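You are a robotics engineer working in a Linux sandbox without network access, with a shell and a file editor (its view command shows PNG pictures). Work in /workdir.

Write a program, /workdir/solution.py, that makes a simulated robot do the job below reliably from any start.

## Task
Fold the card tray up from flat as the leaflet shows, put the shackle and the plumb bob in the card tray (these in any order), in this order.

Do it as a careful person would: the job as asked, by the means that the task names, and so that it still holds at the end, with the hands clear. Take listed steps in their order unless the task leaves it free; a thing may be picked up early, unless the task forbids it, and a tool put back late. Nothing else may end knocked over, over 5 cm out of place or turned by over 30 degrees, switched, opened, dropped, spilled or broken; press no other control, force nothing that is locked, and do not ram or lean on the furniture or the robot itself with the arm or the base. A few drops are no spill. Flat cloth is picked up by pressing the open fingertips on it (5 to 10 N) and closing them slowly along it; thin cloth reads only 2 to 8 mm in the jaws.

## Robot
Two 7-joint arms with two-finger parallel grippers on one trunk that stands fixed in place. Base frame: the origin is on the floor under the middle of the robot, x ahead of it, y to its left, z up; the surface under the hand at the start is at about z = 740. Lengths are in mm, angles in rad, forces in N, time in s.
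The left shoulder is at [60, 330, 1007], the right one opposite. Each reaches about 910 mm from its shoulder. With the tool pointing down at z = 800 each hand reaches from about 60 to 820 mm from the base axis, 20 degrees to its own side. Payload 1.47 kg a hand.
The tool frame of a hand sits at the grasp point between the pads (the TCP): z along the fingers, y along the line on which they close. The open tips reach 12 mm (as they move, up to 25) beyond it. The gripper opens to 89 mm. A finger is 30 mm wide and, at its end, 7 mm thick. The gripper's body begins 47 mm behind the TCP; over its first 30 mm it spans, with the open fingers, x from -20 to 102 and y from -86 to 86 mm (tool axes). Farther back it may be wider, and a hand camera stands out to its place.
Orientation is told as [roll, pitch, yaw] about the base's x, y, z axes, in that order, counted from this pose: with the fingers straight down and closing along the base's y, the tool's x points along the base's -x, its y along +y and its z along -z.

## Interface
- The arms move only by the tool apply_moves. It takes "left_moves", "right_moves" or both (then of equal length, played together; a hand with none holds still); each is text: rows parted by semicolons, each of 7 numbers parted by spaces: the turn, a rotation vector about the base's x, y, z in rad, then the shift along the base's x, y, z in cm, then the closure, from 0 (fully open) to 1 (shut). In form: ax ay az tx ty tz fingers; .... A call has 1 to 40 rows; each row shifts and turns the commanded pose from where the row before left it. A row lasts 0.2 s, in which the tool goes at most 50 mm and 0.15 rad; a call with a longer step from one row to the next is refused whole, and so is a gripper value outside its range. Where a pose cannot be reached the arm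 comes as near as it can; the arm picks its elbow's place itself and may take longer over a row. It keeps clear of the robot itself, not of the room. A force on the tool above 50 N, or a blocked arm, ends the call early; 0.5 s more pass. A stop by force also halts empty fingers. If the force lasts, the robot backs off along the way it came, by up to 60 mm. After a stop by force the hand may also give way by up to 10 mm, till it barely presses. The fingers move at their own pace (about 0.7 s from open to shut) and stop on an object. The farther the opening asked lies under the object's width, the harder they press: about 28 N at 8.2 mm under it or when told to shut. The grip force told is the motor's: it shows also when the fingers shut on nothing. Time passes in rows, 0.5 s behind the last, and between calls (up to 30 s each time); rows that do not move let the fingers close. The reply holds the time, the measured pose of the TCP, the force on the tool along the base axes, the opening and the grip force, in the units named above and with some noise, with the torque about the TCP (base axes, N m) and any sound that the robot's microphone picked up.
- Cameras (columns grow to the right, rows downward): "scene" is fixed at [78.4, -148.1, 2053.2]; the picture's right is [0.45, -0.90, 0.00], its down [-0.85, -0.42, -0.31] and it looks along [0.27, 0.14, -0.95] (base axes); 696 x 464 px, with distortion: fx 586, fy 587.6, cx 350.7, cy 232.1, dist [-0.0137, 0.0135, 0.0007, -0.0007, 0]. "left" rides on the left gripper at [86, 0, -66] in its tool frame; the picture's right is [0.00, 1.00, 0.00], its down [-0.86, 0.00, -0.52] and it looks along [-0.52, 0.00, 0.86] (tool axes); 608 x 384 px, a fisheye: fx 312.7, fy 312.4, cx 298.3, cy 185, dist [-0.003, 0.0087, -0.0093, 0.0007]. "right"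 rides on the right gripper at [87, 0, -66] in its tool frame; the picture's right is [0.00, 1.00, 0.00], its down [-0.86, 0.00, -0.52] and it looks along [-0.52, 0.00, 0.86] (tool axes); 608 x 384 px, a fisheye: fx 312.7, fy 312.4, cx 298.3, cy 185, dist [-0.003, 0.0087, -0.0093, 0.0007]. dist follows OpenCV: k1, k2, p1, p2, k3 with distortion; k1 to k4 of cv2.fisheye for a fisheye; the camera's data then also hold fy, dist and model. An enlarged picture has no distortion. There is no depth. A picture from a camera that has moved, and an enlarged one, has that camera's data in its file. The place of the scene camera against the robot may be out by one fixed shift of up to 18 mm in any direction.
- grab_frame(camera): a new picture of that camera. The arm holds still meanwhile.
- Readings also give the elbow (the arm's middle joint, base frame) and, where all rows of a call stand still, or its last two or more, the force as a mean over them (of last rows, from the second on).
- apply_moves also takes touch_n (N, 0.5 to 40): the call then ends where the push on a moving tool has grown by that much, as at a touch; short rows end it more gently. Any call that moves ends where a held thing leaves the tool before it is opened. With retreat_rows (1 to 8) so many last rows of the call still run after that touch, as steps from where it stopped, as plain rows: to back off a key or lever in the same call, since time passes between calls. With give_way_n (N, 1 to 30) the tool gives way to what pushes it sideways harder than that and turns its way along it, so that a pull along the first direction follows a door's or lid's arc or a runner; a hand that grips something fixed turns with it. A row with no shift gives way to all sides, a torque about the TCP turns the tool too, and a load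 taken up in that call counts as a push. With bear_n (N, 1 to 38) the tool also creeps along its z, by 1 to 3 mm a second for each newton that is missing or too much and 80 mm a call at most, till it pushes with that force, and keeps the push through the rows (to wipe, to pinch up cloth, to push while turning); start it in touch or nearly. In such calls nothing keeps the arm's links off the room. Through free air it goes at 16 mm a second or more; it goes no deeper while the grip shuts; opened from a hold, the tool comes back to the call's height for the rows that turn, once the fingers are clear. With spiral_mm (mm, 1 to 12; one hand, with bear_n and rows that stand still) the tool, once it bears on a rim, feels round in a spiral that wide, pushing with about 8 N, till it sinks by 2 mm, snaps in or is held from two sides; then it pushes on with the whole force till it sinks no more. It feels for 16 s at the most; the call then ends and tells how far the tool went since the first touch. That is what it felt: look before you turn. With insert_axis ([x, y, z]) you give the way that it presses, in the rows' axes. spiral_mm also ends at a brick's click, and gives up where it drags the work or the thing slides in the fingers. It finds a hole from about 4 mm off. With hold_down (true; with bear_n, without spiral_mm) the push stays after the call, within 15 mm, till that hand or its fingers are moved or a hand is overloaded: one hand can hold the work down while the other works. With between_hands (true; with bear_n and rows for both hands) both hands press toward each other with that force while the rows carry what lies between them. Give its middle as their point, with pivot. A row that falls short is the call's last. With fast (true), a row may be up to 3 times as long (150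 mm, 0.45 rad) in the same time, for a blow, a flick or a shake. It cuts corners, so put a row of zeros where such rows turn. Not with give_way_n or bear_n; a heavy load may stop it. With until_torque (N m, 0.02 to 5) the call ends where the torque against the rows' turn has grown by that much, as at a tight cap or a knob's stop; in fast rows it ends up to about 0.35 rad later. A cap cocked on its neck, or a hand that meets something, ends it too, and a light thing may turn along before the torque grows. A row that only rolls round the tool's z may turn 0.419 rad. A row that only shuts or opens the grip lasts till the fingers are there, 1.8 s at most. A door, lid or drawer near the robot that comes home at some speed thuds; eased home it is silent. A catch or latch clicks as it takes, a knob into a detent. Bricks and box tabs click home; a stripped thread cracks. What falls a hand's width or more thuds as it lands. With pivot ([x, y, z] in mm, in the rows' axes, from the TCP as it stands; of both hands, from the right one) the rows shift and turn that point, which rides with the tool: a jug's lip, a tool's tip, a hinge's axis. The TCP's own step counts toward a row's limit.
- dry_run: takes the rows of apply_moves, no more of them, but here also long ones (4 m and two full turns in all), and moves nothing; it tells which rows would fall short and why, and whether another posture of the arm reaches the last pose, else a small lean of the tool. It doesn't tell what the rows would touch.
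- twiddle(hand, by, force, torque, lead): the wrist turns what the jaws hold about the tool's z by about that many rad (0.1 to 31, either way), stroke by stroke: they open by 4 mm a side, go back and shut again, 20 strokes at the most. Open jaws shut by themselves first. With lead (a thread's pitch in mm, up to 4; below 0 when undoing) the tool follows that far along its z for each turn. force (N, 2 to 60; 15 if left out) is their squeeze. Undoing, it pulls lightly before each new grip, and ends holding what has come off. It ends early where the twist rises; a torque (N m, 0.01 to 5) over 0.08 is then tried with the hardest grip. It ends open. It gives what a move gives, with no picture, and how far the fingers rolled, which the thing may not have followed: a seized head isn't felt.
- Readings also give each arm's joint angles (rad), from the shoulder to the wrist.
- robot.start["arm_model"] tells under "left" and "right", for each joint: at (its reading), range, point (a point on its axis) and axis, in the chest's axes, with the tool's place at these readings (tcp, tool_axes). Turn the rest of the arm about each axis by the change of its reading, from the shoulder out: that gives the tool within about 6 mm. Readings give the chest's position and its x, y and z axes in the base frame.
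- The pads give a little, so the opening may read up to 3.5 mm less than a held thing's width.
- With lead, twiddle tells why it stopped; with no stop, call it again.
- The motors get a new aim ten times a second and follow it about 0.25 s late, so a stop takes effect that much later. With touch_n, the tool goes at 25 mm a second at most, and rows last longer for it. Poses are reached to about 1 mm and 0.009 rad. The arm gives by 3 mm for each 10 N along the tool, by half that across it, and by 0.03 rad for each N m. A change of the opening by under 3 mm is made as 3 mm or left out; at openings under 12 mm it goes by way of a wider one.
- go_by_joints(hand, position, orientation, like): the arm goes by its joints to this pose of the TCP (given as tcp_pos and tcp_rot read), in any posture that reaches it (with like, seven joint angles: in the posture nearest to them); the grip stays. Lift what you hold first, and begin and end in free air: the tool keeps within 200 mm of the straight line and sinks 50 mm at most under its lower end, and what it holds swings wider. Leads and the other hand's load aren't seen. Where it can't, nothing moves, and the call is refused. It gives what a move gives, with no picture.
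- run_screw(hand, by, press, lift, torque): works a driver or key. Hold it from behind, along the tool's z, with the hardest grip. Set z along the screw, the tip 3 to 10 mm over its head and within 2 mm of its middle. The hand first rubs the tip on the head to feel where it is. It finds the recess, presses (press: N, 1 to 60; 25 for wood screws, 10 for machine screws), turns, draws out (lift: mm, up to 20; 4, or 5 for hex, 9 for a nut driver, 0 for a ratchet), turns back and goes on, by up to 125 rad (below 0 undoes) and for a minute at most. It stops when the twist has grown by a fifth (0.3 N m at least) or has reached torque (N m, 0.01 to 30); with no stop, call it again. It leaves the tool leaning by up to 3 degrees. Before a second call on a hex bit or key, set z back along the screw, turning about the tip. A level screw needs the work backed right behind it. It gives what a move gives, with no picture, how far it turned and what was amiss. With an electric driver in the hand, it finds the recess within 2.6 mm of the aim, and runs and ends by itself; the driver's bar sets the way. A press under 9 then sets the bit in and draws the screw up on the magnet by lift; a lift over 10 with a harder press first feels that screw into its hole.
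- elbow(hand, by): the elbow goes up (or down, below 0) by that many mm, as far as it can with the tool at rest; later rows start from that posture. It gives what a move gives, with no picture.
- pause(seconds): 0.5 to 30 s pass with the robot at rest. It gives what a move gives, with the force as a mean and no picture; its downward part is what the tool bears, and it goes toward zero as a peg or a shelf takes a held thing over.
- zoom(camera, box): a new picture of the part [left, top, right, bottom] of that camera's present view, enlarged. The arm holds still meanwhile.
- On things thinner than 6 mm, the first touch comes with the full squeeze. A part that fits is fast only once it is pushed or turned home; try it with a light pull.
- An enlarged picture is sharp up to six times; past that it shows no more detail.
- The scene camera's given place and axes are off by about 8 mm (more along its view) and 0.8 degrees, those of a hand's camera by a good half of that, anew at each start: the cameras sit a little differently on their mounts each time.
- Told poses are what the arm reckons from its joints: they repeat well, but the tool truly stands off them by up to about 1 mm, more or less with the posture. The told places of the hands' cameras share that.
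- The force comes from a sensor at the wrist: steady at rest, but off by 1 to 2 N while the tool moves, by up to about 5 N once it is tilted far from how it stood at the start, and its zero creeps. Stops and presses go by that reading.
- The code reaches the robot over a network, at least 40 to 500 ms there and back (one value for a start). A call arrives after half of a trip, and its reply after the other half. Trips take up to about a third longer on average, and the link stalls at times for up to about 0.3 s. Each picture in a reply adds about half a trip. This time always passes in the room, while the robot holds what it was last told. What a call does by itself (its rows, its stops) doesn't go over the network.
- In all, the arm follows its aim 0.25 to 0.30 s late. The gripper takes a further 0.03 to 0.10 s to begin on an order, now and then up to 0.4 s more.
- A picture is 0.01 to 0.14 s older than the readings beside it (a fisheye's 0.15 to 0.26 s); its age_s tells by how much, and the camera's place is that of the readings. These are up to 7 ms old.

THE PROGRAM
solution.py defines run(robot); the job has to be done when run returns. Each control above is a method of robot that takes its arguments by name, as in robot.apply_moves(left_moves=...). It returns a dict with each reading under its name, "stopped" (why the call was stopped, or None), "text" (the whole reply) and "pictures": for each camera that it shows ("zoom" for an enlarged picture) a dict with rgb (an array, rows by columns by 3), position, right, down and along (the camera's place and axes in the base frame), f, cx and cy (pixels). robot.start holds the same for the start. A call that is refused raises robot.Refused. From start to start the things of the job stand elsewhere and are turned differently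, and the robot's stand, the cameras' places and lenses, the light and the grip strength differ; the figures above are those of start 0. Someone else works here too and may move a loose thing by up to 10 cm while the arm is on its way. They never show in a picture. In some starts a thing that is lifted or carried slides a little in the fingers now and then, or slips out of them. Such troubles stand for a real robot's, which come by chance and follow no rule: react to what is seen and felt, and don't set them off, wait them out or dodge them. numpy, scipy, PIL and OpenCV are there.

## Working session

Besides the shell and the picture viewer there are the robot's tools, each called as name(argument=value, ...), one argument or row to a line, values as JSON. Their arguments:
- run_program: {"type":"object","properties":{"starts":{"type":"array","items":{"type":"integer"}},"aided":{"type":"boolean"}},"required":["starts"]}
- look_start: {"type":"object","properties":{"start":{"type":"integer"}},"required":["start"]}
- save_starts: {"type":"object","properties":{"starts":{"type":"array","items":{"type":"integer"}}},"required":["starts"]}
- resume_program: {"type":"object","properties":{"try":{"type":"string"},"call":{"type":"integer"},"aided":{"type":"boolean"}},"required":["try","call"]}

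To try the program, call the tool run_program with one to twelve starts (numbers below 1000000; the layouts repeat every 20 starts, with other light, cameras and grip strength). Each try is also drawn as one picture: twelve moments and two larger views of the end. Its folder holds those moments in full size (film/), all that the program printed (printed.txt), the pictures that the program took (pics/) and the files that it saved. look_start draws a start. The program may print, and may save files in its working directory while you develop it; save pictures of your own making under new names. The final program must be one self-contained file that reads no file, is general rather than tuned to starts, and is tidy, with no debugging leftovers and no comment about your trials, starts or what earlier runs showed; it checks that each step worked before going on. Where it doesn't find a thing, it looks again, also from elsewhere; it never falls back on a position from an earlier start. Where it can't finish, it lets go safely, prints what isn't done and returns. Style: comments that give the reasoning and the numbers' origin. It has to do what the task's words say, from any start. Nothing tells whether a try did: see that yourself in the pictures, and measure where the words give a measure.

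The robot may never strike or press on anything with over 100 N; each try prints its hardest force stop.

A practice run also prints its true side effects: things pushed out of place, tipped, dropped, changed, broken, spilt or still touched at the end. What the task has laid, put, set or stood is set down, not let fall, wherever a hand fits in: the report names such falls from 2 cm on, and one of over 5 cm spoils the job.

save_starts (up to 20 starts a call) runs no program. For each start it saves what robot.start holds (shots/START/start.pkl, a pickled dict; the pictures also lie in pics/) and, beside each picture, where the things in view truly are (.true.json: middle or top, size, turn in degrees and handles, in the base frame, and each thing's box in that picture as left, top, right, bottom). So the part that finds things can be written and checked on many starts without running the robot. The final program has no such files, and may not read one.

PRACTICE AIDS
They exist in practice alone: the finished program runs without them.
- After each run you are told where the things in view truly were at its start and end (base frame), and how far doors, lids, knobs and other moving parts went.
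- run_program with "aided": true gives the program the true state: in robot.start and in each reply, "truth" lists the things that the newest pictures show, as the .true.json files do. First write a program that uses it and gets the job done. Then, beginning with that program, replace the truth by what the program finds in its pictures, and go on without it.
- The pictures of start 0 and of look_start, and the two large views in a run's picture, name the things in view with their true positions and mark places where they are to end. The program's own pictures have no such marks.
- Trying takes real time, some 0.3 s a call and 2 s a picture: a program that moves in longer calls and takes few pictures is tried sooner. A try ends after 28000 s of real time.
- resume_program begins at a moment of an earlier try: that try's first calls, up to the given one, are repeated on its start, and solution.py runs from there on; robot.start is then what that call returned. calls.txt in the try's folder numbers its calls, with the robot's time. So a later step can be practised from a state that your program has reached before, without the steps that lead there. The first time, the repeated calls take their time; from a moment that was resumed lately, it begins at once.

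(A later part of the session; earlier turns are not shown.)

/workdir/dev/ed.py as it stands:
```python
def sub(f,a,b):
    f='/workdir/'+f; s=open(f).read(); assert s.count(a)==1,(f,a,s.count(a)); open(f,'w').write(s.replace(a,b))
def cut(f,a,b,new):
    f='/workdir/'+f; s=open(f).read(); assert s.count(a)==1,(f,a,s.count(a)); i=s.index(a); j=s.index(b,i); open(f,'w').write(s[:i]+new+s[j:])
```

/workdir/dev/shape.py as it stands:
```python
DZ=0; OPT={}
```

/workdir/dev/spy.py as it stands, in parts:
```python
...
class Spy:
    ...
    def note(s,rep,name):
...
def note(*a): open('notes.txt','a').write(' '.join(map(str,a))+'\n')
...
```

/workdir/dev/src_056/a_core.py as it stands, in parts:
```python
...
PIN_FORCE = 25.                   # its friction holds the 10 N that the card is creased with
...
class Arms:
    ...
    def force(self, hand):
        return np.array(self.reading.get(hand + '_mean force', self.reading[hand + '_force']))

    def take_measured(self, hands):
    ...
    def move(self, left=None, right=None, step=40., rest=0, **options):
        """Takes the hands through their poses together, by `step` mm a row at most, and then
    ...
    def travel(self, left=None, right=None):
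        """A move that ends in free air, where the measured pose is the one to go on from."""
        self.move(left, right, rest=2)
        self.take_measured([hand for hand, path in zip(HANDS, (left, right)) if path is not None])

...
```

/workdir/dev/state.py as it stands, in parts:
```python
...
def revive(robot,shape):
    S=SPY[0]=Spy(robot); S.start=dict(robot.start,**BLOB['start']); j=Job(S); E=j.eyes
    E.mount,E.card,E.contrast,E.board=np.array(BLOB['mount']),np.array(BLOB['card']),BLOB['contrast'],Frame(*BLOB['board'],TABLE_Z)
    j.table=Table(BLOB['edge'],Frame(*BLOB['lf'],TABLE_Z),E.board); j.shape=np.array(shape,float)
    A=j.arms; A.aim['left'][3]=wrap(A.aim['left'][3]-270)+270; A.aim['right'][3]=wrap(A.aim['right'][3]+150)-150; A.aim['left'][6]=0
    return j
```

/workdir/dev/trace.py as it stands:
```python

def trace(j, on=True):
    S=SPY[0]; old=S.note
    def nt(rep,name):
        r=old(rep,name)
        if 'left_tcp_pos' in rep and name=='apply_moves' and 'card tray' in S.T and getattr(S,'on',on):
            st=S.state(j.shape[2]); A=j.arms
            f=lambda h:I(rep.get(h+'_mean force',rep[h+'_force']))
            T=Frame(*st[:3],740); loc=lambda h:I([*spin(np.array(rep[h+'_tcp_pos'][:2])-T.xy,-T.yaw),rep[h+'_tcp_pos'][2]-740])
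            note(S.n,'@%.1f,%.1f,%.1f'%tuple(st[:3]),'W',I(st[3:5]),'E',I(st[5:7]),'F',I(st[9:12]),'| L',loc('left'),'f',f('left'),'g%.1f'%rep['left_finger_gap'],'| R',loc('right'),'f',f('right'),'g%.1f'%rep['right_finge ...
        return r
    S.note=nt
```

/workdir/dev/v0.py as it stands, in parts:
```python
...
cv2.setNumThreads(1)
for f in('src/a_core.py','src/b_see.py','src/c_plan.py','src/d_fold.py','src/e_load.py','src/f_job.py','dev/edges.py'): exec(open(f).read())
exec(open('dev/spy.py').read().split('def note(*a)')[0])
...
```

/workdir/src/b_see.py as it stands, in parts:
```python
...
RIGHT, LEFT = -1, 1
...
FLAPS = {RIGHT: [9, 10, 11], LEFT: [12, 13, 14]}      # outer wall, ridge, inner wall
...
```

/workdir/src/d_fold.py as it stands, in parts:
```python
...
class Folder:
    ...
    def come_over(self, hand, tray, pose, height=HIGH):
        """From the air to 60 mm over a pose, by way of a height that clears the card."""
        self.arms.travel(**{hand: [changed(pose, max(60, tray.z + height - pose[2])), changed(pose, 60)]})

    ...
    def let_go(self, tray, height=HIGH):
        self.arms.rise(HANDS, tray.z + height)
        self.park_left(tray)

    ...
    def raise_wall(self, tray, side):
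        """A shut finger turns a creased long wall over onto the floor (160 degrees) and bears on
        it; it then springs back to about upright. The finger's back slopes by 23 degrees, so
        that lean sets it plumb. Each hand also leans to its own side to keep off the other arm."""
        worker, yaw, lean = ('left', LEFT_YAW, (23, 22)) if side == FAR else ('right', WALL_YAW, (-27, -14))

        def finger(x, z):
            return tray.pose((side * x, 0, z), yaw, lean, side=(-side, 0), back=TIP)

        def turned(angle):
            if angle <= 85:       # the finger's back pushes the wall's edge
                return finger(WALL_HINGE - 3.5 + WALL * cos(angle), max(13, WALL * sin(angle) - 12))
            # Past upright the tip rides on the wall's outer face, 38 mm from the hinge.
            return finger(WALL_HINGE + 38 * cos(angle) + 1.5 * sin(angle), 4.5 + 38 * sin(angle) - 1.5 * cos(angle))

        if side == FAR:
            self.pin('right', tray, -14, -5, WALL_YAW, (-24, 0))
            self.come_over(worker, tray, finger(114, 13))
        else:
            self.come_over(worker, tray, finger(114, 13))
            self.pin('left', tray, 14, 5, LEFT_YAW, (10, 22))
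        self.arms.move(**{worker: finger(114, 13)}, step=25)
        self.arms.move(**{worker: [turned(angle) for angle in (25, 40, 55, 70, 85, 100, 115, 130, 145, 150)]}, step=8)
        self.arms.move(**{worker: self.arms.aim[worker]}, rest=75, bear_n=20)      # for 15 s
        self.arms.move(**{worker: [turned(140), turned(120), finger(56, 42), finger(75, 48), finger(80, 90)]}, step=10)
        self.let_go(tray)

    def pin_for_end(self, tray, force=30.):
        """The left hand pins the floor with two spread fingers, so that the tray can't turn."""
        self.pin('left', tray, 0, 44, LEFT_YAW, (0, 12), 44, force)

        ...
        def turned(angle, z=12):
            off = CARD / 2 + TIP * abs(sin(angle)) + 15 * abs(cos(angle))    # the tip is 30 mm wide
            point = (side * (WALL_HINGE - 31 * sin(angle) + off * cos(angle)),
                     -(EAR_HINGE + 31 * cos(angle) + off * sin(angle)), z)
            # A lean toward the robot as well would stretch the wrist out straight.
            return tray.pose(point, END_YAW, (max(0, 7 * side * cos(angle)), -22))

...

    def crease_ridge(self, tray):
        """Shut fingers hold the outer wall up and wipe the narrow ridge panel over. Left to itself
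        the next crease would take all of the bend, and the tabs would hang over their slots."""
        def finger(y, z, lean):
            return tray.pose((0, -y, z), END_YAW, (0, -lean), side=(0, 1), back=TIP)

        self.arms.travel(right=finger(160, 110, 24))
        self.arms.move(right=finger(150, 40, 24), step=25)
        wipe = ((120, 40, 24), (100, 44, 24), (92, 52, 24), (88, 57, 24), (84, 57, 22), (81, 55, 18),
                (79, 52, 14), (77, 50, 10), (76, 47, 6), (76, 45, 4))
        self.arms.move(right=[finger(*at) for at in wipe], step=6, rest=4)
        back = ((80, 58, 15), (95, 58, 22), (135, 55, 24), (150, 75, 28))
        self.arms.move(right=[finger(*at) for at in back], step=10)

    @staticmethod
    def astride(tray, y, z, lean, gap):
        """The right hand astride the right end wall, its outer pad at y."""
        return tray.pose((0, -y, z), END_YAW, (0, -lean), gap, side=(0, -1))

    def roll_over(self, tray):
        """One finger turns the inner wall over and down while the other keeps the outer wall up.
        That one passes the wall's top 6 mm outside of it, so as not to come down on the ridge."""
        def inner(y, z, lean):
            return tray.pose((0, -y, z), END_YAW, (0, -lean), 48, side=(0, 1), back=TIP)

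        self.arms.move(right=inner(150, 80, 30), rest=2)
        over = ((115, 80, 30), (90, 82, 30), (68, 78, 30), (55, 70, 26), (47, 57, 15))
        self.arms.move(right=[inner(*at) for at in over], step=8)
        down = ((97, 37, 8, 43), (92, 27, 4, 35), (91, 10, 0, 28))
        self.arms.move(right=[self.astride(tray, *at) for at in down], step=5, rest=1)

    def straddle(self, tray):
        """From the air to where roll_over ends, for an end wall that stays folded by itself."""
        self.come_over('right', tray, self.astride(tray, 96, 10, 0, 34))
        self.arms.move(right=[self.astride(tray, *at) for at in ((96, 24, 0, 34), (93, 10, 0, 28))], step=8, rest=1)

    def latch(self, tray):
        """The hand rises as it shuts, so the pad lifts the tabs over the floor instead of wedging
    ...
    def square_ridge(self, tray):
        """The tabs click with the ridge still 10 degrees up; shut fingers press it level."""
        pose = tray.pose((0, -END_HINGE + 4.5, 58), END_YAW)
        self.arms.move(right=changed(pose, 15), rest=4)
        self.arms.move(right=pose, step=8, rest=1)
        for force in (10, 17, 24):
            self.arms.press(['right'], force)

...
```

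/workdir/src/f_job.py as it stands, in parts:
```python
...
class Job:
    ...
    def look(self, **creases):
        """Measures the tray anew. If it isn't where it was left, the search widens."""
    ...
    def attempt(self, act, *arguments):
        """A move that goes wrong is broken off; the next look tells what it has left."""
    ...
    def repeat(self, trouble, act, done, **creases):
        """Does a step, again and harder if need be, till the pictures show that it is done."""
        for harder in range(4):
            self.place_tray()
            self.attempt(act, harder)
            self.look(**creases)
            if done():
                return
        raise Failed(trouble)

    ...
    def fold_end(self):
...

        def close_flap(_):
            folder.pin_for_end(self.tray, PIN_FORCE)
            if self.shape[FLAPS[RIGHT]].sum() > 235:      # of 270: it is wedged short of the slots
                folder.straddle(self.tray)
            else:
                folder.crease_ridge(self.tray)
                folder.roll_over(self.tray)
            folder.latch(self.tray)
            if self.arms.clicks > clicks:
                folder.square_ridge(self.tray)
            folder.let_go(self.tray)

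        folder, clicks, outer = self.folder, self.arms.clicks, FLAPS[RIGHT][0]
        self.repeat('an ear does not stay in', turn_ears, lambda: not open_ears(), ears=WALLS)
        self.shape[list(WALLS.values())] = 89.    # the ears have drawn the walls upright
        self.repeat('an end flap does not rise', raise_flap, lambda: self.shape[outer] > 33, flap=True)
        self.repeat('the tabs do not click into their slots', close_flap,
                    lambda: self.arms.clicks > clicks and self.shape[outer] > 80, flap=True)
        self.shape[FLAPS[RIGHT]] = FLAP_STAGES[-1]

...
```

```bash
cd /workdir && cp -r src dev/src_067 && python3 - <<'E'
exec(open('dev/ed.py').read())
cut('src/d_fold.py','    def roll_over(self, tray):','    def straddle(self, tray):','''    def roll_over(self, tray):
        """The hand comes in low and leaning. Its upper finger turns the inner wall over, however
        far that is bent already, while the lower one follows the outer wall up; then it rights itself."""
        self.arms.move(right=self.astride(tray, 175, 55, 30, 48), rest=2)
        over = ((150, 38, 30, 48), (100, 38, 30, 48), (95, 38, 26, 48), (94, 37, 16, 46), (93, 33, 8, 42),
                (92, 27, 4, 35), (91, 10, 0, 28))
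        self.arms.move(right=[self.astride(tray, *at) for at in over], step=6, rest=1)

''')
sub('src/d_fold.py','''        self.arms.move(**{worker: [turned(angle) for angle in (25, 40, 55, 70, 85, 100, 115, 130, 145, 150)]}, step=8)
''','''        self.arms.move(**{worker: [turned(angle) for angle in (25, 40, 55, 70, 85, 100, 115, 130, 145, 150)]},
                       step=8, rest=5)
''')
sub('src/a_core.py','''        return np.array(self.reading.get(hand + '_mean force', self.reading[hand + '_force']))
''','''        """The mean over the rows at rest is the steadier reading, but a stop leaves it out of date."""
        steady = hand + '_mean force' in self.reading and not self.reading['stopped']
        return np.array(self.reading[hand + ('_mean force' if steady else '_force')])
''')
sub('src/f_job.py','for harder in range(4):','for harder in (0, 1, 2, 3, 3, 3):')
sub('src/f_job.py','''            folder.pin_for_end(self.tray, PIN_FORCE)
''','''            folder.pin_for_end(self.tray, 15)     # the working hand mostly presses down itself
''')
E
python3 dev/mkstate2.py 067_start204 && cp dev/state.py dev/state204.py
cat > dev/r6.py <<'E'

def run(robot):
    j=revive(robot,SHAPE); trace(j); F=j.folder
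    def close():
        F.pin_for_end(j.tray, 15); note('ridge'); F.crease_ridge(j.tray); note('roll'); F.roll_over(j.tray); note('latch'); F.latch(j.tray)
        if j.arms.clicks: note('square'); F.square_ridge(j.tray)
        F.let_go(j.tray)
    j.attempt(close); j.look(flap=True)
E
echo "SHAPE=[389.1,154.5,0.4,89,89,88,88,88,88,45.1,7.4,36.7,89,91,88]" > dev/shape.py; ./mkd dev/state.py dev/trace.py dev/shape.py dev/r6.py
```

```text
[-1.5090131143768684, -1.5299760906433002, -6.526621741871639, 0.0846827696313006, -0.32390094155272264, -0.3075980271797271] 239.0 [566.0129000016068, 147.51207248448634, 5.0] [507.5130876030976, -174.2532675089354, 20.87830291094834]
```

resume_program(
  try="067_start204",
  call=327,
  aided=true,
)

```text
start 204: the program ran to its end; ended at 726 s after 40 calls; force stops 0; side effects: none; picture: runs/078_start204/film.png
truly, at the start (base frame, mm): card tray middle [434.0, 123.0, 741.0], turned 94.0 degrees; shackle middle [490.0, -125.0, 759.0], turned 20.0 degrees; card tray inside top [430.0, 123.0, 743.0], turned 94.0 degrees; plumb bob middle [529.0, -227.0, 761.0], turned 100.0 degrees; card tray right outer wall middle [426.0, 236.0, 741.0], turned to 0.0 degrees (shut 90.0, open 0.0); card tray right wall top middle [424.0, 263.0, 741.0], turned to -0.0 degrees (shut 90.0, open 0.0); card tray right inner wall middle [422.0, 290.0, 741.0], turned to -0.0 degrees (shut 90.0, open 0.0); card tray right front ear middle [505.0, 238.0, 741.0], turned to -0.0 degrees (shut 90.0, open 0.0); card tray right back ear middle [347.0, 227.0, 741.0], turned to -0.0 degrees (shut 90.0, open 0.0); leaflet middle [654.0, 265.0, 873.0], turned -85.0 degrees; card tray front wall middle [515.0, 129.0,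 741.0], turned to -0.0 degrees (shut 90.0, open 0.0); goods board middle [509.0, -175.0, 744.0], turned 20.0 degrees; card tray back wall middle [354.0, 118.0, 741.0], turned to -0.0 degrees (shut 90.0, open 0.0); card tray left inner wall middle [446.0, -43.0, 741.0], turned to -0.0 degrees (shut 90.0, open 0.0); card tray left wall top middle [444.0, -16.0, 741.0], turned to -0.0 degrees (shut 90.0, open 0.0); card tray left outer wall middle [442.0, 11.0, 741.0], turned to 0.0 degrees (shut 90.0, open 0.0)
truly, at the end (base frame, mm): card tray middle [390.0, 154.0, 741.0], turned -90.0 degrees; shackle middle [490.0, -125.0, 759.0], turned 20.0 degrees; card tray inside top [394.0, 154.0, 743.0], turned -90.0 degrees; plumb bob middle [529.0, -227.0, 761.0], turned 100.0 degrees; card tray right wall top middle [390.0, 69.0, 790.0], turned to 90.6 degrees (shut 90.0, open 0.0); card tray right back ear middle [422.0, 69.0, 764.0], turned to 89.5 degrees (shut 90.0, open 0.0); card tray right outer wall middle [390.0, 66.0, 766.0], turned to 89.4 degrees (shut 90.0, open 0.0); card tray right inner wall middle [390.0, 73.0, 766.0], turned to 88.6 degrees (shut 90.0, open 0.0); card tray back wall middle [447.0, 154.0, 766.0], turned to 89.4 degrees (shut 90.0, open 0.0); card tray front wall middle [333.0, 154.0, 766.0], turned to 89.4 degrees (shut 90.0, open 0.0); card tray left wall top middle [390.0, 239.0, 789.0], turned to 90.8 degrees (shut 90.0, open 0.0); card tray left inner wall middle [390.0, 235.0, 766.0], turned to 88.4 degrees (shut 90.0, open 0.0); card tray left outer wall middle [390.0, 243.0, 766.0], turned to 89.4 degrees (shut 90.0, open 0.0); goods board middle [509.0, -175.0, 744.0], turned 20.0 degrees; leaflet middle [654.0, 265.0, 873.0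], turned -85.0 degrees
truly, parts that move: card tray right outer wall turns from 90 (shut) to 0 (open) degrees: 0 at the start, 0 to 91.1 on the way, 89.4 at the end; card tray right wall top turns from 90 (shut) to 0 (open) degrees: -0 at the start, -0 to 98.3 on the way, 90.6 at the end; card tray right inner wall turns from 90 (shut) to 0 (open) degrees: -0 at the start, -0 to 110 on the way, 88.6 at the end; card tray right front ear turns from 90 (shut) to 0 (open) degrees: -0 at the start, -0 to 102.8 on the way, 89.5 at the end; card tray right back ear turns from 90 (shut) to 0 (open) degrees: -0 at the start, -0 to 102.6 on the way, 89.5 at the end; card tray front wall turns from 90 (shut) to 0 (open) degrees: -0 at the start, -0 to 89.4 on the way, 89.4 at the end; card tray back wall turns from 90 (shut) to 0 (open) degrees: -0 at the start, -0 to 89.4 on the way, 89.4 at the end; card tray left inner wall turns from 90 (shut) to 0 (open) degrees: -0 at the start, -0 to 88.4 on the way, 88.4 at the end
```

```bash
cd /workdir && d=$(ls -d runs/*_start204 | tail -1); sed -n '6,30p;$p' $d/notes.txt | cut -c1-150; echo "SHAPE=[391.4,155.5,0.7,89,89,88,88,88,88,54.6,58.9,57.6,89,91,88]" > dev/shape.py; ./mkd dev/state.py dev/trace.py dev/shape.py dev/r6.py
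```

```text
ridge
6 @389.0,155.0,-0.0 W 89,89 E 87,88 F 47,12,28 | L -1,49,28 f -1,-0,14 g45.2 | R 1,-178,130 f -0,-0,0 g0.0  
7 @389.0,155.0,-0.0 W 89,89 E 87,88 F 47,12,28 | L -1,49,28 f -2,-0,14 g45.2 | R 1,-167,59 f -0,-0,0 g0.0  
8 @390.0,157.0,0.2 W 89,89 E 103,103 F 91,68,28 | L -1,48,28 f -1,2,13 g45.2 | R 2,-88,76 f -3,-8,14 g0.0  
9 @390.0,157.0,0.2 W 89,89 E 87,88 F 50,34,28 | L -1,48,28 f -1,2,13 g45.2 | R 1,-169,94 f 0,-0,1 g0.0  
roll
10 @390.0,157.0,0.2 W 89,89 E 87,88 F 50,34,28 | L -1,48,28 f -1,2,14 g45.2 | R 1,-168,87 f -0,-0,1 g47.5  
11 @390.0,157.0,-0.0 W 89,89 E 89,89 F 89,98,57 | L -1,48,28 f -1,2,14 g45.2 | R 2,-78,36 f -1,1,3 g28.5  
latch
12 @390.0,157.0,-0.0 W 89,89 E 89,89 F 89,98,60 | L -1,48,28 f -1,2,14 g45.2 | R 1,-79,37 f 0,3,0 g25.8  
13 @390.0,156.0,-0.2 W 89,89 E 89,89 F 89,97,62 | L -1,47,28 f -1,-1,14 g45.2 | R 1,-79,38 f 1,5,-0 g23.6  
14 @390.0,156.0,-0.0 W 89,89 E 89,89 F 88,83,83 | L -1,47,29 f -2,-2,17 g45.6 | R 1,-81,42 f 1,5,-3 g18.6  
15 @390.0,155.0,-0.2 W 89,89 E 89,89 F 89,73,99 | L -1,48,29 f -3,-2,18 g46.0 | R 1,-82,46 f 2,6,-4 g14.8  
16 @390.0,155.0,-0.2 W 89,89 E 90,90 F 90,70,108 | L -1,48,29 f -3,-3,19 g46.0 | R 1,-84,49 f 2,7,-5 g10.6  
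17 @390.0,155.0,-0.2 W 89,89 E 90,90 F 90,70,109 | L -1,47,29 f -3,-3,19 g46.0 | R 1,-84,49 f 2,10,-7 g10.6  
18 @390.0,154.0,-0.2 W 89,89 E 90,90 F 90,70,110 | L -1,48,28 f -2,-4,15 g45.2 | R 1,-85,40 f 1,5,-3 g9.5  
19 @390.0,154.0,-0.0 W 89,89 E 90,90 F 90,70,110 | L -1,48,28 f -1,-3,14 g45.2 | R 1,-85,39 f -2,2,4 g9.5  
20 @390.0,154.0,-0.0 W 89,89 E 90,90 F 90,73,107 | L -1,48,28 f -1,-3,14 g45.2 | R 1,-85,39 f -5,-2,12 g9.5  
21 @390.0,154.0,-0.0 W 89,89 E 90,90 F 90,80,100 | L -1,48,28 f -1,-3,14 g45.2 | R 1,-85,38 f -5,-3,15 g9.5  CLICK
22 @390.0,154.0,-0.0 W 89,89 E 90,90 F 90,80,100 | L -1,48,28 f -2,-4,14 g45.2 | R 1,-85,38 f 0,4,-2 g9.5  
23 @390.0,154.0,-0.0 W 89,89 E 90,90 F 90,80,99 | L -1,48,28 f -1,-3,14 g45.2 | R 1,-85,38 f -0,-0,1 g33.4  
24 @390.0,154.0,-0.0 W 89,89 E 90,90 F 90,80,99 | L -1,48,28 f -1,-3,14 g45.2 | R 2,-87,100 f -0,-1,1 g33.4  
square
25 @390.0,154.0,-0.0 W 89,89 E 90,90 F 90,80,99 | L -1,48,28 f -1,-3,14 g45.2 | R -1,-83,98 f 0,-1,1 g0.0  
26 @390.0,154.0,-0.0 W 89,89 E 90,90 F 90,80,99 | L -1,48,28 f -1,-3,14 g45.2 | R -1,-83,82 f 0,-0,1 g0.0  
40 look @390,154,1 W89,89 E88,88 F91,69,86 | err [-0.4 -0.3  0.5] W89,89 E90,90 F89,91,89 
```

resume_program(
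  try="067_start204",
  call=450,
  aided=true,
)

```text
start 204: the program ran to its end; ended at 956 s after 39 calls; force stops 2, the hardest at 59 N; side effects: none; picture: runs/079_start204/film.png
truly, at the start (base frame, mm): card tray middle [434.0, 123.0, 741.0], turned 94.0 degrees; shackle middle [490.0, -125.0, 759.0], turned 20.0 degrees; card tray inside top [430.0, 123.0, 743.0], turned 94.0 degrees; plumb bob middle [529.0, -227.0, 761.0], turned 100.0 degrees; card tray right outer wall middle [426.0, 236.0, 741.0], turned to 0.0 degrees (shut 90.0, open 0.0); card tray right wall top middle [424.0, 263.0, 741.0], turned to -0.0 degrees (shut 90.0, open 0.0); card tray right inner wall middle [422.0, 290.0, 741.0], turned to -0.0 degrees (shut 90.0, open 0.0); card tray right front ear middle [505.0, 238.0, 741.0], turned to -0.0 degrees (shut 90.0, open 0.0); card tray right back ear middle [347.0, 227.0, 741.0], turned to -0.0 degrees (shut 90.0, open 0.0); leaflet middle [654.0, 265.0, 873.0], turned -85.0 degrees; card tray front wall middle [515.0, 129.0, 741.0], turned to -0.0 degrees (shut 90.0, open 0.0); goods board middle [509.0, -175.0, 744.0], turned 20.0 degrees; card tray back wall middle [354.0, 118.0, 741.0], turned to -0.0 degrees (shut 90.0, open 0.0); card tray left inner wall middle [446.0, -43.0, 741.0], turned to -0.0 degrees (shut 90.0, open 0.0); card tray left wall top middle [444.0, -16.0, 741.0], turned to -0.0 degrees (shut 90.0, open 0.0); card tray left outer wall middle [442.0, 11.0, 741.0], turned to 0.0 degrees (shut 90.0, open 0.0)
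truly, at the end (base frame, mm): card tray middle [392.0, 155.0, 741.0], turned -90.0 degrees; shackle middle [490.0, -125.0, 759.0], turned 20.0 degrees; card tray inside top [396.0, 155.0, 743.0], turned -90.0 degrees; plumb bob middle [529.0, -227.0, 761.0], turned 100.0 degrees; card tray right wall top middle [392.0, 69.0, 789.0], turned to 92.4 degrees (shut 90.0, open 0.0); card tray right outer wall middle [392.0, 66.0, 766.0], turned to 89.4 degrees (shut 90.0, open 0.0); card tray right inner wall middle [392.0, 73.0, 766.0], turned to 86.8 degrees (shut 90.0, open 0.0); card tray back wall middle [449.0, 155.0, 766.0], turned to 89.4 degrees (shut 90.0, open 0.0); card tray front wall middle [335.0, 155.0, 766.0], turned to 89.4 degrees (shut 90.0, open 0.0); card tray left wall top middle [392.0, 240.0, 789.0], turned to 90.8 degrees (shut 90.0, open 0.0); card tray left inner wall middle [392.0, 236.0, 766.0], turned to 88.4 degrees (shut 90.0, open 0.0); card tray left outer wall middle [392.0, 243.0, 766.0], turned to 89.4 degrees (shut 90.0, open 0.0); goods board middle [509.0, -175.0, 744.0], turned 20.0 degrees; leaflet middle [654.0, 265.0, 873.0], turned -85.0 degrees
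truly, parts that move: card tray right outer wall turns from 90 (shut) to 0 (open) degrees: 0 at the start, 0 to 90.9 on the way, 89.4 at the end; card tray right wall top turns from 90 (shut) to 0 (open) degrees: -0 at the start, -0 to 98.5 on the way, 92.4 at the end; card tray right inner wall turns from 90 (shut) to 0 (open) degrees: -0 at the start, -0 to 110.9 on the way, 86.8 at the end; card tray right front ear turns from 90 (shut) to 0 (open) degrees: -0 at the start, -0 to 98.6 on the way, 89.5 at the end; card tray right back ear turns from 90 (shut) to 0 (open) degrees: -0 at the start, -0 to 98.4 on the way, 89.5 at the end; card tray front wall turns from 90 (shut) to 0 (open) degrees: -0 at the start, -0 to 89.4 on the way, 89.4 at the end; card tray back wall turns from 90 (shut) to 0 (open) degrees: -0 at the start, -0 to 89.4 on the way, 89.4 at the end; card tray left inner wall turns from 90 (shut) to 0 (open) degrees: -0 at the start, -0 to 88.4 on the way, 88.4 at the end
```

```bash
cd /workdir && d=$(ls -d runs/*_start204 | tail -1); sed -n '6,30p;$p' $d/notes.txt | cut -c1-150
```

```text
ridge
6 @392.0,156.0,0.2 W 89,89 E 87,87 F 52,57,63 | L -0,49,28 f -2,1,16 g45.2 | R 1,-177,130 f 0,-0,0 g0.0  
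7 @392.0,156.0,0.2 W 89,89 E 87,87 F 52,57,63 | L -0,49,28 f -2,0,16 g45.2 | R 1,-168,60 f 0,0,0 g0.0  
8 @392.0,156.0,0.2 W 89,89 E 91,91 F 53,59,63 | L -0,49,28 f -2,1,16 g45.2 | R 0,-85,74 f -3,-3,9 g0.0  
9 @392.0,156.0,0.2 W 89,89 E 87,88 F 52,57,63 | L -0,49,28 f -2,1,15 g45.2 | R 1,-168,94 f 0,0,0 g0.0  
roll
10 @392.0,156.0,0.2 W 89,89 E 87,88 F 52,57,63 | L -0,49,28 f -2,1,16 g45.2 | R 1,-166,87 f 0,0,0 g48.3  
11 @392.0,156.0,0.2 W 89,89 E 89,89 F 89,76,80 | L -0,49,28 f -2,1,16 g45.2 | R -0,-76,36 f -0,-1,1 g28.1  
latch
12 @392.0,156.0,0.2 W 89,89 E 89,89 F 88,76,84 | L -0,49,28 f -2,1,16 g45.2 | R -0,-79,36 f 0,-0,0 g25.1  
13 @392.0,156.0,0.2 W 89,89 E 89,89 F 89,76,87 | L -0,49,28 f -2,1,16 g45.2 | R -1,-80,40 f 0,-1,-1 g20.9  
14 @392.0,156.0,0.2 W 89,89 E 89,89 F 89,77,90 | L -0,49,28 f -2,1,16 g45.2 | R -1,-82,43 f -0,1,-0 g17.1  
15 @392.0,156.0,0.2 W 89,89 E 89,89 F 89,74,97 | L -0,49,28 f -2,1,17 g45.2 | R -0,-83,46 f 0,4,-3 g14.4  
16 @392.0,156.0,0.0 W 89,89 E 90,90 F 90,70,108 | L -0,49,28 f -2,0,17 g45.6 | R -0,-84,51 f 1,3,-3 g10.6  
17 @392.0,155.0,0.0 W 89,89 E 90,90 F 90,70,110 | L -0,49,29 f -2,-1,17 g45.6 | R -0,-85,50 f 1,6,-5 g9.5  
18 @392.0,155.0,0.0 W 89,89 E 90,90 F 90,70,110 | L -0,49,28 f -2,-1,15 g45.2 | R -0,-86,46 f -4,-2,9 g9.5  
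19 @392.0,155.0,0.0 W 89,89 E 90,90 F 90,80,101 | L -0,49,28 f -2,-1,15 g45.2 | R -0,-85,45 f -5,-4,14 g9.5  
20 @392.0,155.0,0.0 W 89,89 E 90,90 F 90,80,101 | L -0,49,28 f -2,-1,15 g45.2 | R 1,-85,43 f -5,-4,17 g9.5  CLICK
21 @392.0,155.0,0.0 W 89,89 E 90,90 F 90,80,101 | L -0,49,28 f -2,-1,15 g45.2 | R 1,-85,43 f -1,1,4 g9.5  
22 @392.0,155.0,0.0 W 89,89 E 90,90 F 90,80,99 | L -0,49,28 f -2,-1,15 g45.2 | R -0,-87,39 f 0,0,1 g33.4  
23 @392.0,155.0,0.0 W 89,89 E 90,90 F 90,80,99 | L -0,49,28 f -2,-1,15 g45.2 | R -0,-87,100 f 0,-0,1 g33.4  
square
24 @392.0,155.0,0.0 W 89,89 E 90,90 F 90,80,99 | L -0,49,28 f -2,-1,15 g45.2 | R 0,-84,98 f 0,-0,0 g0.0  
25 @392.0,155.0,0.0 W 89,89 E 90,90 F 90,80,99 | L -0,49,28 f -2,-1,15 g45.2 | R -0,-84,83 f 0,-0,1 g0.0  
26 @392.0,155.0,0.0 W 89,89 E 90,90 F 90,80,99 | L -0,49,28 f -2,-1,15 g45.2 | R 0,-83,76 f -1,-1,4 g0.0  
39 look @392,154,1 W89,89 E88,88 F91,70,83 | err [ 0.1 -0.7  0.5] W89,89 E90,90 F89,92,87 
```

```bash
cd /workdir && cat > dev/r6.py <<'E'

def roll2(F,tray):
    A=F.arms
    A.travel(right=F.astride(tray,200,100,30,48)); A.move(right=F.astride(tray,195,38,30,48),step=25)
    for at in PATH: A.move(right=F.astride(tray,*at),step=6)
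def run(robot):
    j=revive(robot,SHAPE); trace(j); F=j.folder
    def close():
        F.pin_for_end(j.tray, 15); note('roll'); roll2(F,j.tray); note('latch'); F.latch(j.tray)
        if j.arms.clicks: note('square'); F.square_ridge(j.tray)
        F.let_go(j.tray)
    j.attempt(close); j.look(flap=True)
E
cat > dev/shape.py <<'E'
SHAPE=[389.1,154.5,0.4,89,89,88,88,88,88,45.1,7.4,36.7,89,91,88]
PATH=((150,38,30,48),(125,38,30,48),(110,38,30,48),(100,38,30,48),(95,38,26,48),(94,37,16,46),(93,33,8,42),(92,27,4,35),(91,10,0,28))
E
./mkd dev/state.py dev/trace.py dev/shape.py dev/r6.py
```

```text
(no output)
```

resume_program(
  try="067_start204",
  call=327,
  aided=true,
)

```text
start 204: the program ran to its end; ended at 725 s after 46 calls; force stops 0; side effects: none; picture: runs/080_start204/film.png
truly, at the start (base frame, mm): card tray middle [434.0, 123.0, 741.0], turned 94.0 degrees; shackle middle [490.0, -125.0, 759.0], turned 20.0 degrees; card tray inside top [430.0, 123.0, 743.0], turned 94.0 degrees; plumb bob middle [529.0, -227.0, 761.0], turned 100.0 degrees; card tray right outer wall middle [426.0, 236.0, 741.0], turned to 0.0 degrees (shut 90.0, open 0.0); card tray right wall top middle [424.0, 263.0, 741.0], turned to -0.0 degrees (shut 90.0, open 0.0); card tray right inner wall middle [422.0, 290.0, 741.0], turned to -0.0 degrees (shut 90.0, open 0.0); card tray right front ear middle [505.0, 238.0, 741.0], turned to -0.0 degrees (shut 90.0, open 0.0); card tray right back ear middle [347.0, 227.0, 741.0], turned to -0.0 degrees (shut 90.0, open 0.0); leaflet middle [654.0, 265.0, 873.0], turned -85.0 degrees; card tray front wall middle [515.0, 129.0, 741.0], turned to -0.0 degrees (shut 90.0, open 0.0); goods board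 middle [509.0, -175.0, 744.0], turned 20.0 degrees; card tray back wall middle [354.0, 118.0, 741.0], turned to -0.0 degrees (shut 90.0, open 0.0); card tray left inner wall middle [446.0, -43.0, 741.0], turned to -0.0 degrees (shut 90.0, open 0.0); card tray left wall top middle [444.0, -16.0, 741.0], turned to -0.0 degrees (shut 90.0, open 0.0); card tray left outer wall middle [442.0, 11.0, 741.0], turned to 0.0 degrees (shut 90.0, open 0.0)
truly, at the end (base frame, mm): card tray middle [390.0, 153.0, 741.0], turned -91.0 degrees; shackle middle [490.0, -125.0, 759.0], turned 20.0 degrees; card tray inside top [394.0, 153.0, 743.0], turned -91.0 degrees; plumb bob middle [529.0, -227.0, 761.0], turned 100.0 degrees; card tray right wall top middle [389.0, 68.0, 789.0], turned to 92.4 degrees (shut 90.0, open 0.0); card tray right back ear middle [421.0, 68.0, 764.0], turned to 89.5 degrees (shut 90.0, open 0.0); card tray right outer wall middle [389.0, 65.0, 766.0], turned to 89.4 degrees (shut 90.0, open 0.0); card tray right inner wall middle [389.0, 72.0, 766.0], turned to 86.8 degrees (shut 90.0, open 0.0); card tray back wall middle [447.0, 153.0, 766.0], turned to 89.4 degrees (shut 90.0, open 0.0); card tray front wall middle [333.0, 154.0, 766.0], turned to 89.4 degrees (shut 90.0, open 0.0); card tray left wall top middle [391.0, 238.0, 789.0], turned to 90.8 degrees (shut 90.0, open 0.0); card tray left inner wall middle [391.0, 235.0, 766.0], turned to 88.4 degrees (shut 90.0, open 0.0); card tray left outer wall middle [391.0, 242.0, 766.0], turned to 89.4 degrees (shut 90.0, open 0.0); goods board middle [509.0, -175.0, 744.0], turned 20.0 degrees; leaflet middle [654.0, 265.0, 873.0], turned -85.0 degrees
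truly, parts that move: card tray right outer wall turns from 90 (shut) to 0 (open) degrees: 0 at the start, 0 to 90.7 on the way, 89.4 at the end; card tray right wall top turns from 90 (shut) to 0 (open) degrees: -0 at the start, -0 to 92.4 on the way, 92.4 at the end; card tray right inner wall turns from 90 (shut) to 0 (open) degrees: -0 at the start, -0 to 110.4 on the way, 86.8 at the end; card tray right front ear turns from 90 (shut) to 0 (open) degrees: -0 at the start, -0 to 90.3 on the way, 89.5 at the end; card tray right back ear turns from 90 (shut) to 0 (open) degrees: -0 at the start, -0 to 90.3 on the way, 89.5 at the end; card tray front wall turns from 90 (shut) to 0 (open) degrees: -0 at the start, -0 to 89.4 on the way, 89.4 at the end; card tray back wall turns from 90 (shut) to 0 (open) degrees: -0 at the start, -0 to 89.4 on the way, 89.4 at the end; card tray left inner wall turns from 90 (shut) to 0 (open) degrees: -0 at the start, -0 to 88.4 on the way, 88.4 at the end
```

```bash
cd /workdir && d=$(ls -d runs/*_start204 | tail -1); sed -n '6,36p;$p' $d/notes.txt | sed 's/| L[^|]*|/|/; s/W 89,89 //' | cut -c1-150
```

```text
roll
6 @389.0,155.0,-0.0 E 87,88 F 47,12,28 | R 1,-191,132 f -0,-0,0 g48.3  
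7 @389.0,155.0,-0.0 E 87,88 F 47,12,28 | R 2,-187,71 f 0,0,1 g48.3  
8 @389.0,155.0,-0.0 E 87,88 F 68,13,29 | R 2,-142,71 f -1,-1,1 g48.3  
9 @389.0,155.0,-0.0 E 89,89 F 89,15,31 | R 2,-117,71 f 0,-1,1 g48.3  
10 @389.0,155.0,-0.0 E 90,90 F 90,22,41 | R 2,-102,71 f 1,-2,2 g48.6  
11 @389.0,155.0,-0.2 E 90,90 F 90,25,47 | R 2,-92,71 f 0,-2,2 g48.6  
12 @389.0,155.0,-0.2 E 90,90 F 90,27,52 | R 2,-85,70 f -1,-2,3 g49.0  
13 @389.0,155.0,-0.2 E 90,90 F 90,34,60 | R 2,-79,68 f -1,-1,4 g47.1  
14 @389.0,155.0,-0.2 E 90,90 F 90,50,65 | R 2,-76,62 f -0,-0,4 g42.9  
15 @389.0,155.0,-0.2 E 90,90 F 90,65,68 | R 2,-77,54 f -0,0,3 g35.3  
16 @389.0,155.0,-0.2 E 89,89 F 88,87,70 | R 2,-78,36 f -0,1,1 g28.5  
latch
17 @389.0,155.0,-0.2 E 89,89 F 88,88,73 | R 2,-79,37 f -0,2,0 g23.2  
18 @389.0,155.0,-0.2 E 89,89 F 88,87,76 | R 2,-81,40 f -0,3,-0 g20.9  
19 @390.0,154.0,-0.0 E 89,89 F 89,82,83 | R 1,-82,44 f -1,4,-0 g17.5 stopped in row 5 (right hand): t 
20 @390.0,154.0,-0.0 E 89,89 F 89,82,83 | R 1,-81,44 f 2,-1,1 g17.9  
21 @390.0,154.0,-0.0 E 90,90 F 89,82,82 | R 1,-81,44 f 2,-2,2 g17.9  
22 @389.0,154.0,-0.2 E 89,89 F 89,78,90 | R 1,-82,47 f 3,1,-2 g16.3  
23 @389.0,154.0,-0.3 E 90,90 F 90,70,107 | R 0,-84,49 f 2,1,-2 g11.8  
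24 @389.0,153.0,-0.8 E 90,90 F 90,70,110 | R 1,-84,50 f 2,5,-5 g9.9  
25 @389.0,153.0,-0.7 E 90,90 F 90,70,110 | R 1,-85,45 f -2,-3,8 g9.5  
26 @389.0,153.0,-0.7 E 90,90 F 90,77,104 | R 1,-85,44 f -3,-4,14 g9.5  
27 @389.0,153.0,-0.7 E 90,90 F 90,80,101 | R 2,-85,41 f -3,-5,15 g9.5  CLICK
28 @389.0,153.0,-0.7 E 90,90 F 90,80,101 | R 2,-85,41 f 1,-1,4 g9.5  
29 @389.0,153.0,-0.7 E 90,90 F 90,79,100 | R 1,-86,39 f 0,-0,1 g33.8  
30 @390.0,153.0,-0.7 E 90,90 F 90,79,100 | R -0,-86,100 f -0,-1,1 g33.8  
square
31 @390.0,153.0,-0.7 E 90,90 F 90,79,100 | R 1,-82,97 f -0,-0,1 g0.0  
32 @390.0,153.0,-0.7 E 90,90 F 90,79,100 | R 1,-83,82 f 0,-0,1 g0.0  
33 @390.0,153.0,-0.7 E 90,90 F 91,79,100 | R 1,-81,76 f -2,-1,5 g0.0  
46 look @389,153,0 W89,89 E88,88 F91,69,85 | err [-0.7 -0.2  1.1] W89,89 E90,90 F89,92,87 
```

```bash
cd /workdir && python3 - <<'E'
exec(open('dev/ed.py').read())
cut('src/d_fold.py','    def crease_ridge(self, tray):','    @staticmethod\n    def astride','')
cut('src/d_fold.py','    def roll_over(self, tray):','    def straddle(self, tray):','''    def roll_over(self, tray):
        """The hand comes in low and leaning. Its upper finger turns the inner wall over, however far
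        that is bent already, while the lower one follows the outer wall up; then the hand rights itself.
        It bears close to the narrow ridge, or the next crease would take all of the bend."""
        entry = self.astride(tray, 205, 45, 30, 48)       # both fingers outside of a half-raised flap
        self.come_over('right', tray, entry)
        self.arms.move(right=entry, step=25)
        over = ((150, 38, 30, 48), (100, 38, 30, 48), (95, 38, 26, 48), (94, 37, 16, 46), (93, 33, 8, 42),
                (92, 27, 4, 35), (91, 10, 0, 28))
        self.arms.move(right=[self.astride(tray, *at) for at in over], step=5, rest=1)

''')
cut('src/f_job.py','        def close_flap(_):','        self.repeat(\'an ear does not','''        def latched():
            return self.arms.clicks > clicks and self.shape[outer] > 80

        def close_flap(_):
            nonlocal squared
            folder.pin_for_end(self.tray, 15)     # the working hand mostly presses down itself
            if not latched():
                wedged = self.shape[FLAPS[RIGHT]].sum() > 235     # of 270: folded, but short of the slots
                (folder.straddle if wedged else folder.roll_over)(self.tray)
                folder.latch(self.tray)
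            if self.arms.clicks > clicks:
                folder.square_ridge(self.tray)
                squared = True
            folder.let_go(self.tray)

        folder, clicks, outer, squared = self.folder, self.arms.clicks, FLAPS[RIGHT][0], False
''')
sub('src/f_job.py','''        self.repeat('the tabs do not click into their slots', close_flap,
                    lambda: self.arms.clicks > clicks and self.shape[outer] > 80, flap=True)
''','''        self.repeat('the tabs do not click into their slots', close_flap, lambda: latched() and squared, flap=True)
''')
E
sed -n '/def fold_end/,/def load/p' src/f_job.py; awk 'length>120' src/*.py; ./mkd
```

```text
    def fold_end(self):
        """Folds the right end: the ears in, then the end wall up, over them and into its slots."""
        def open_ears():
            return [side for side in WALLS if self.shape[EARS[side, RIGHT]] < 78]

        def turn_ears(harder):
            folder.pin_for_end(self.tray)
            for side in open_ears():
                folder.turn_ear_in(self.tray, side, 160 + 3 * harder)
            folder.let_go(self.tray)

        def raise_flap(harder):
            folder.pin_for_end(self.tray)
            folder.raise_flap(self.tray, harder)
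            folder.let_go(self.tray)

        def latched():
            return self.arms.clicks > clicks and self.shape[outer] > 80

        def close_flap(_):
            nonlocal squared
            folder.pin_for_end(self.tray, 15)     # the working hand mostly presses down itself
            if not latched():
                wedged = self.shape[FLAPS[RIGHT]].sum() > 235     # of 270: folded, but short of the slots
                (folder.straddle if wedged else folder.roll_over)(self.tray)
                folder.latch(self.tray)
            if self.arms.clicks > clicks:
                folder.square_ridge(self.tray)
                squared = True
            folder.let_go(self.tray)

        folder, clicks, outer, squared = self.folder, self.arms.clicks, FLAPS[RIGHT][0], False
        self.repeat('an ear does not stay in', turn_ears, lambda: not open_ears(), ears=WALLS)
        self.shape[list(WALLS.values())] = 89.    # the ears have drawn the walls upright
        self.repeat('an end flap does not rise', raise_flap, lambda: self.shape[outer] > 33, flap=True)
        self.repeat('the tabs do not click into their slots', close_flap, lambda: latched() and squared, flap=True)
        self.shape[FLAPS[RIGHT]] = FLAP_STAGES[-1]

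    def load(self):
```

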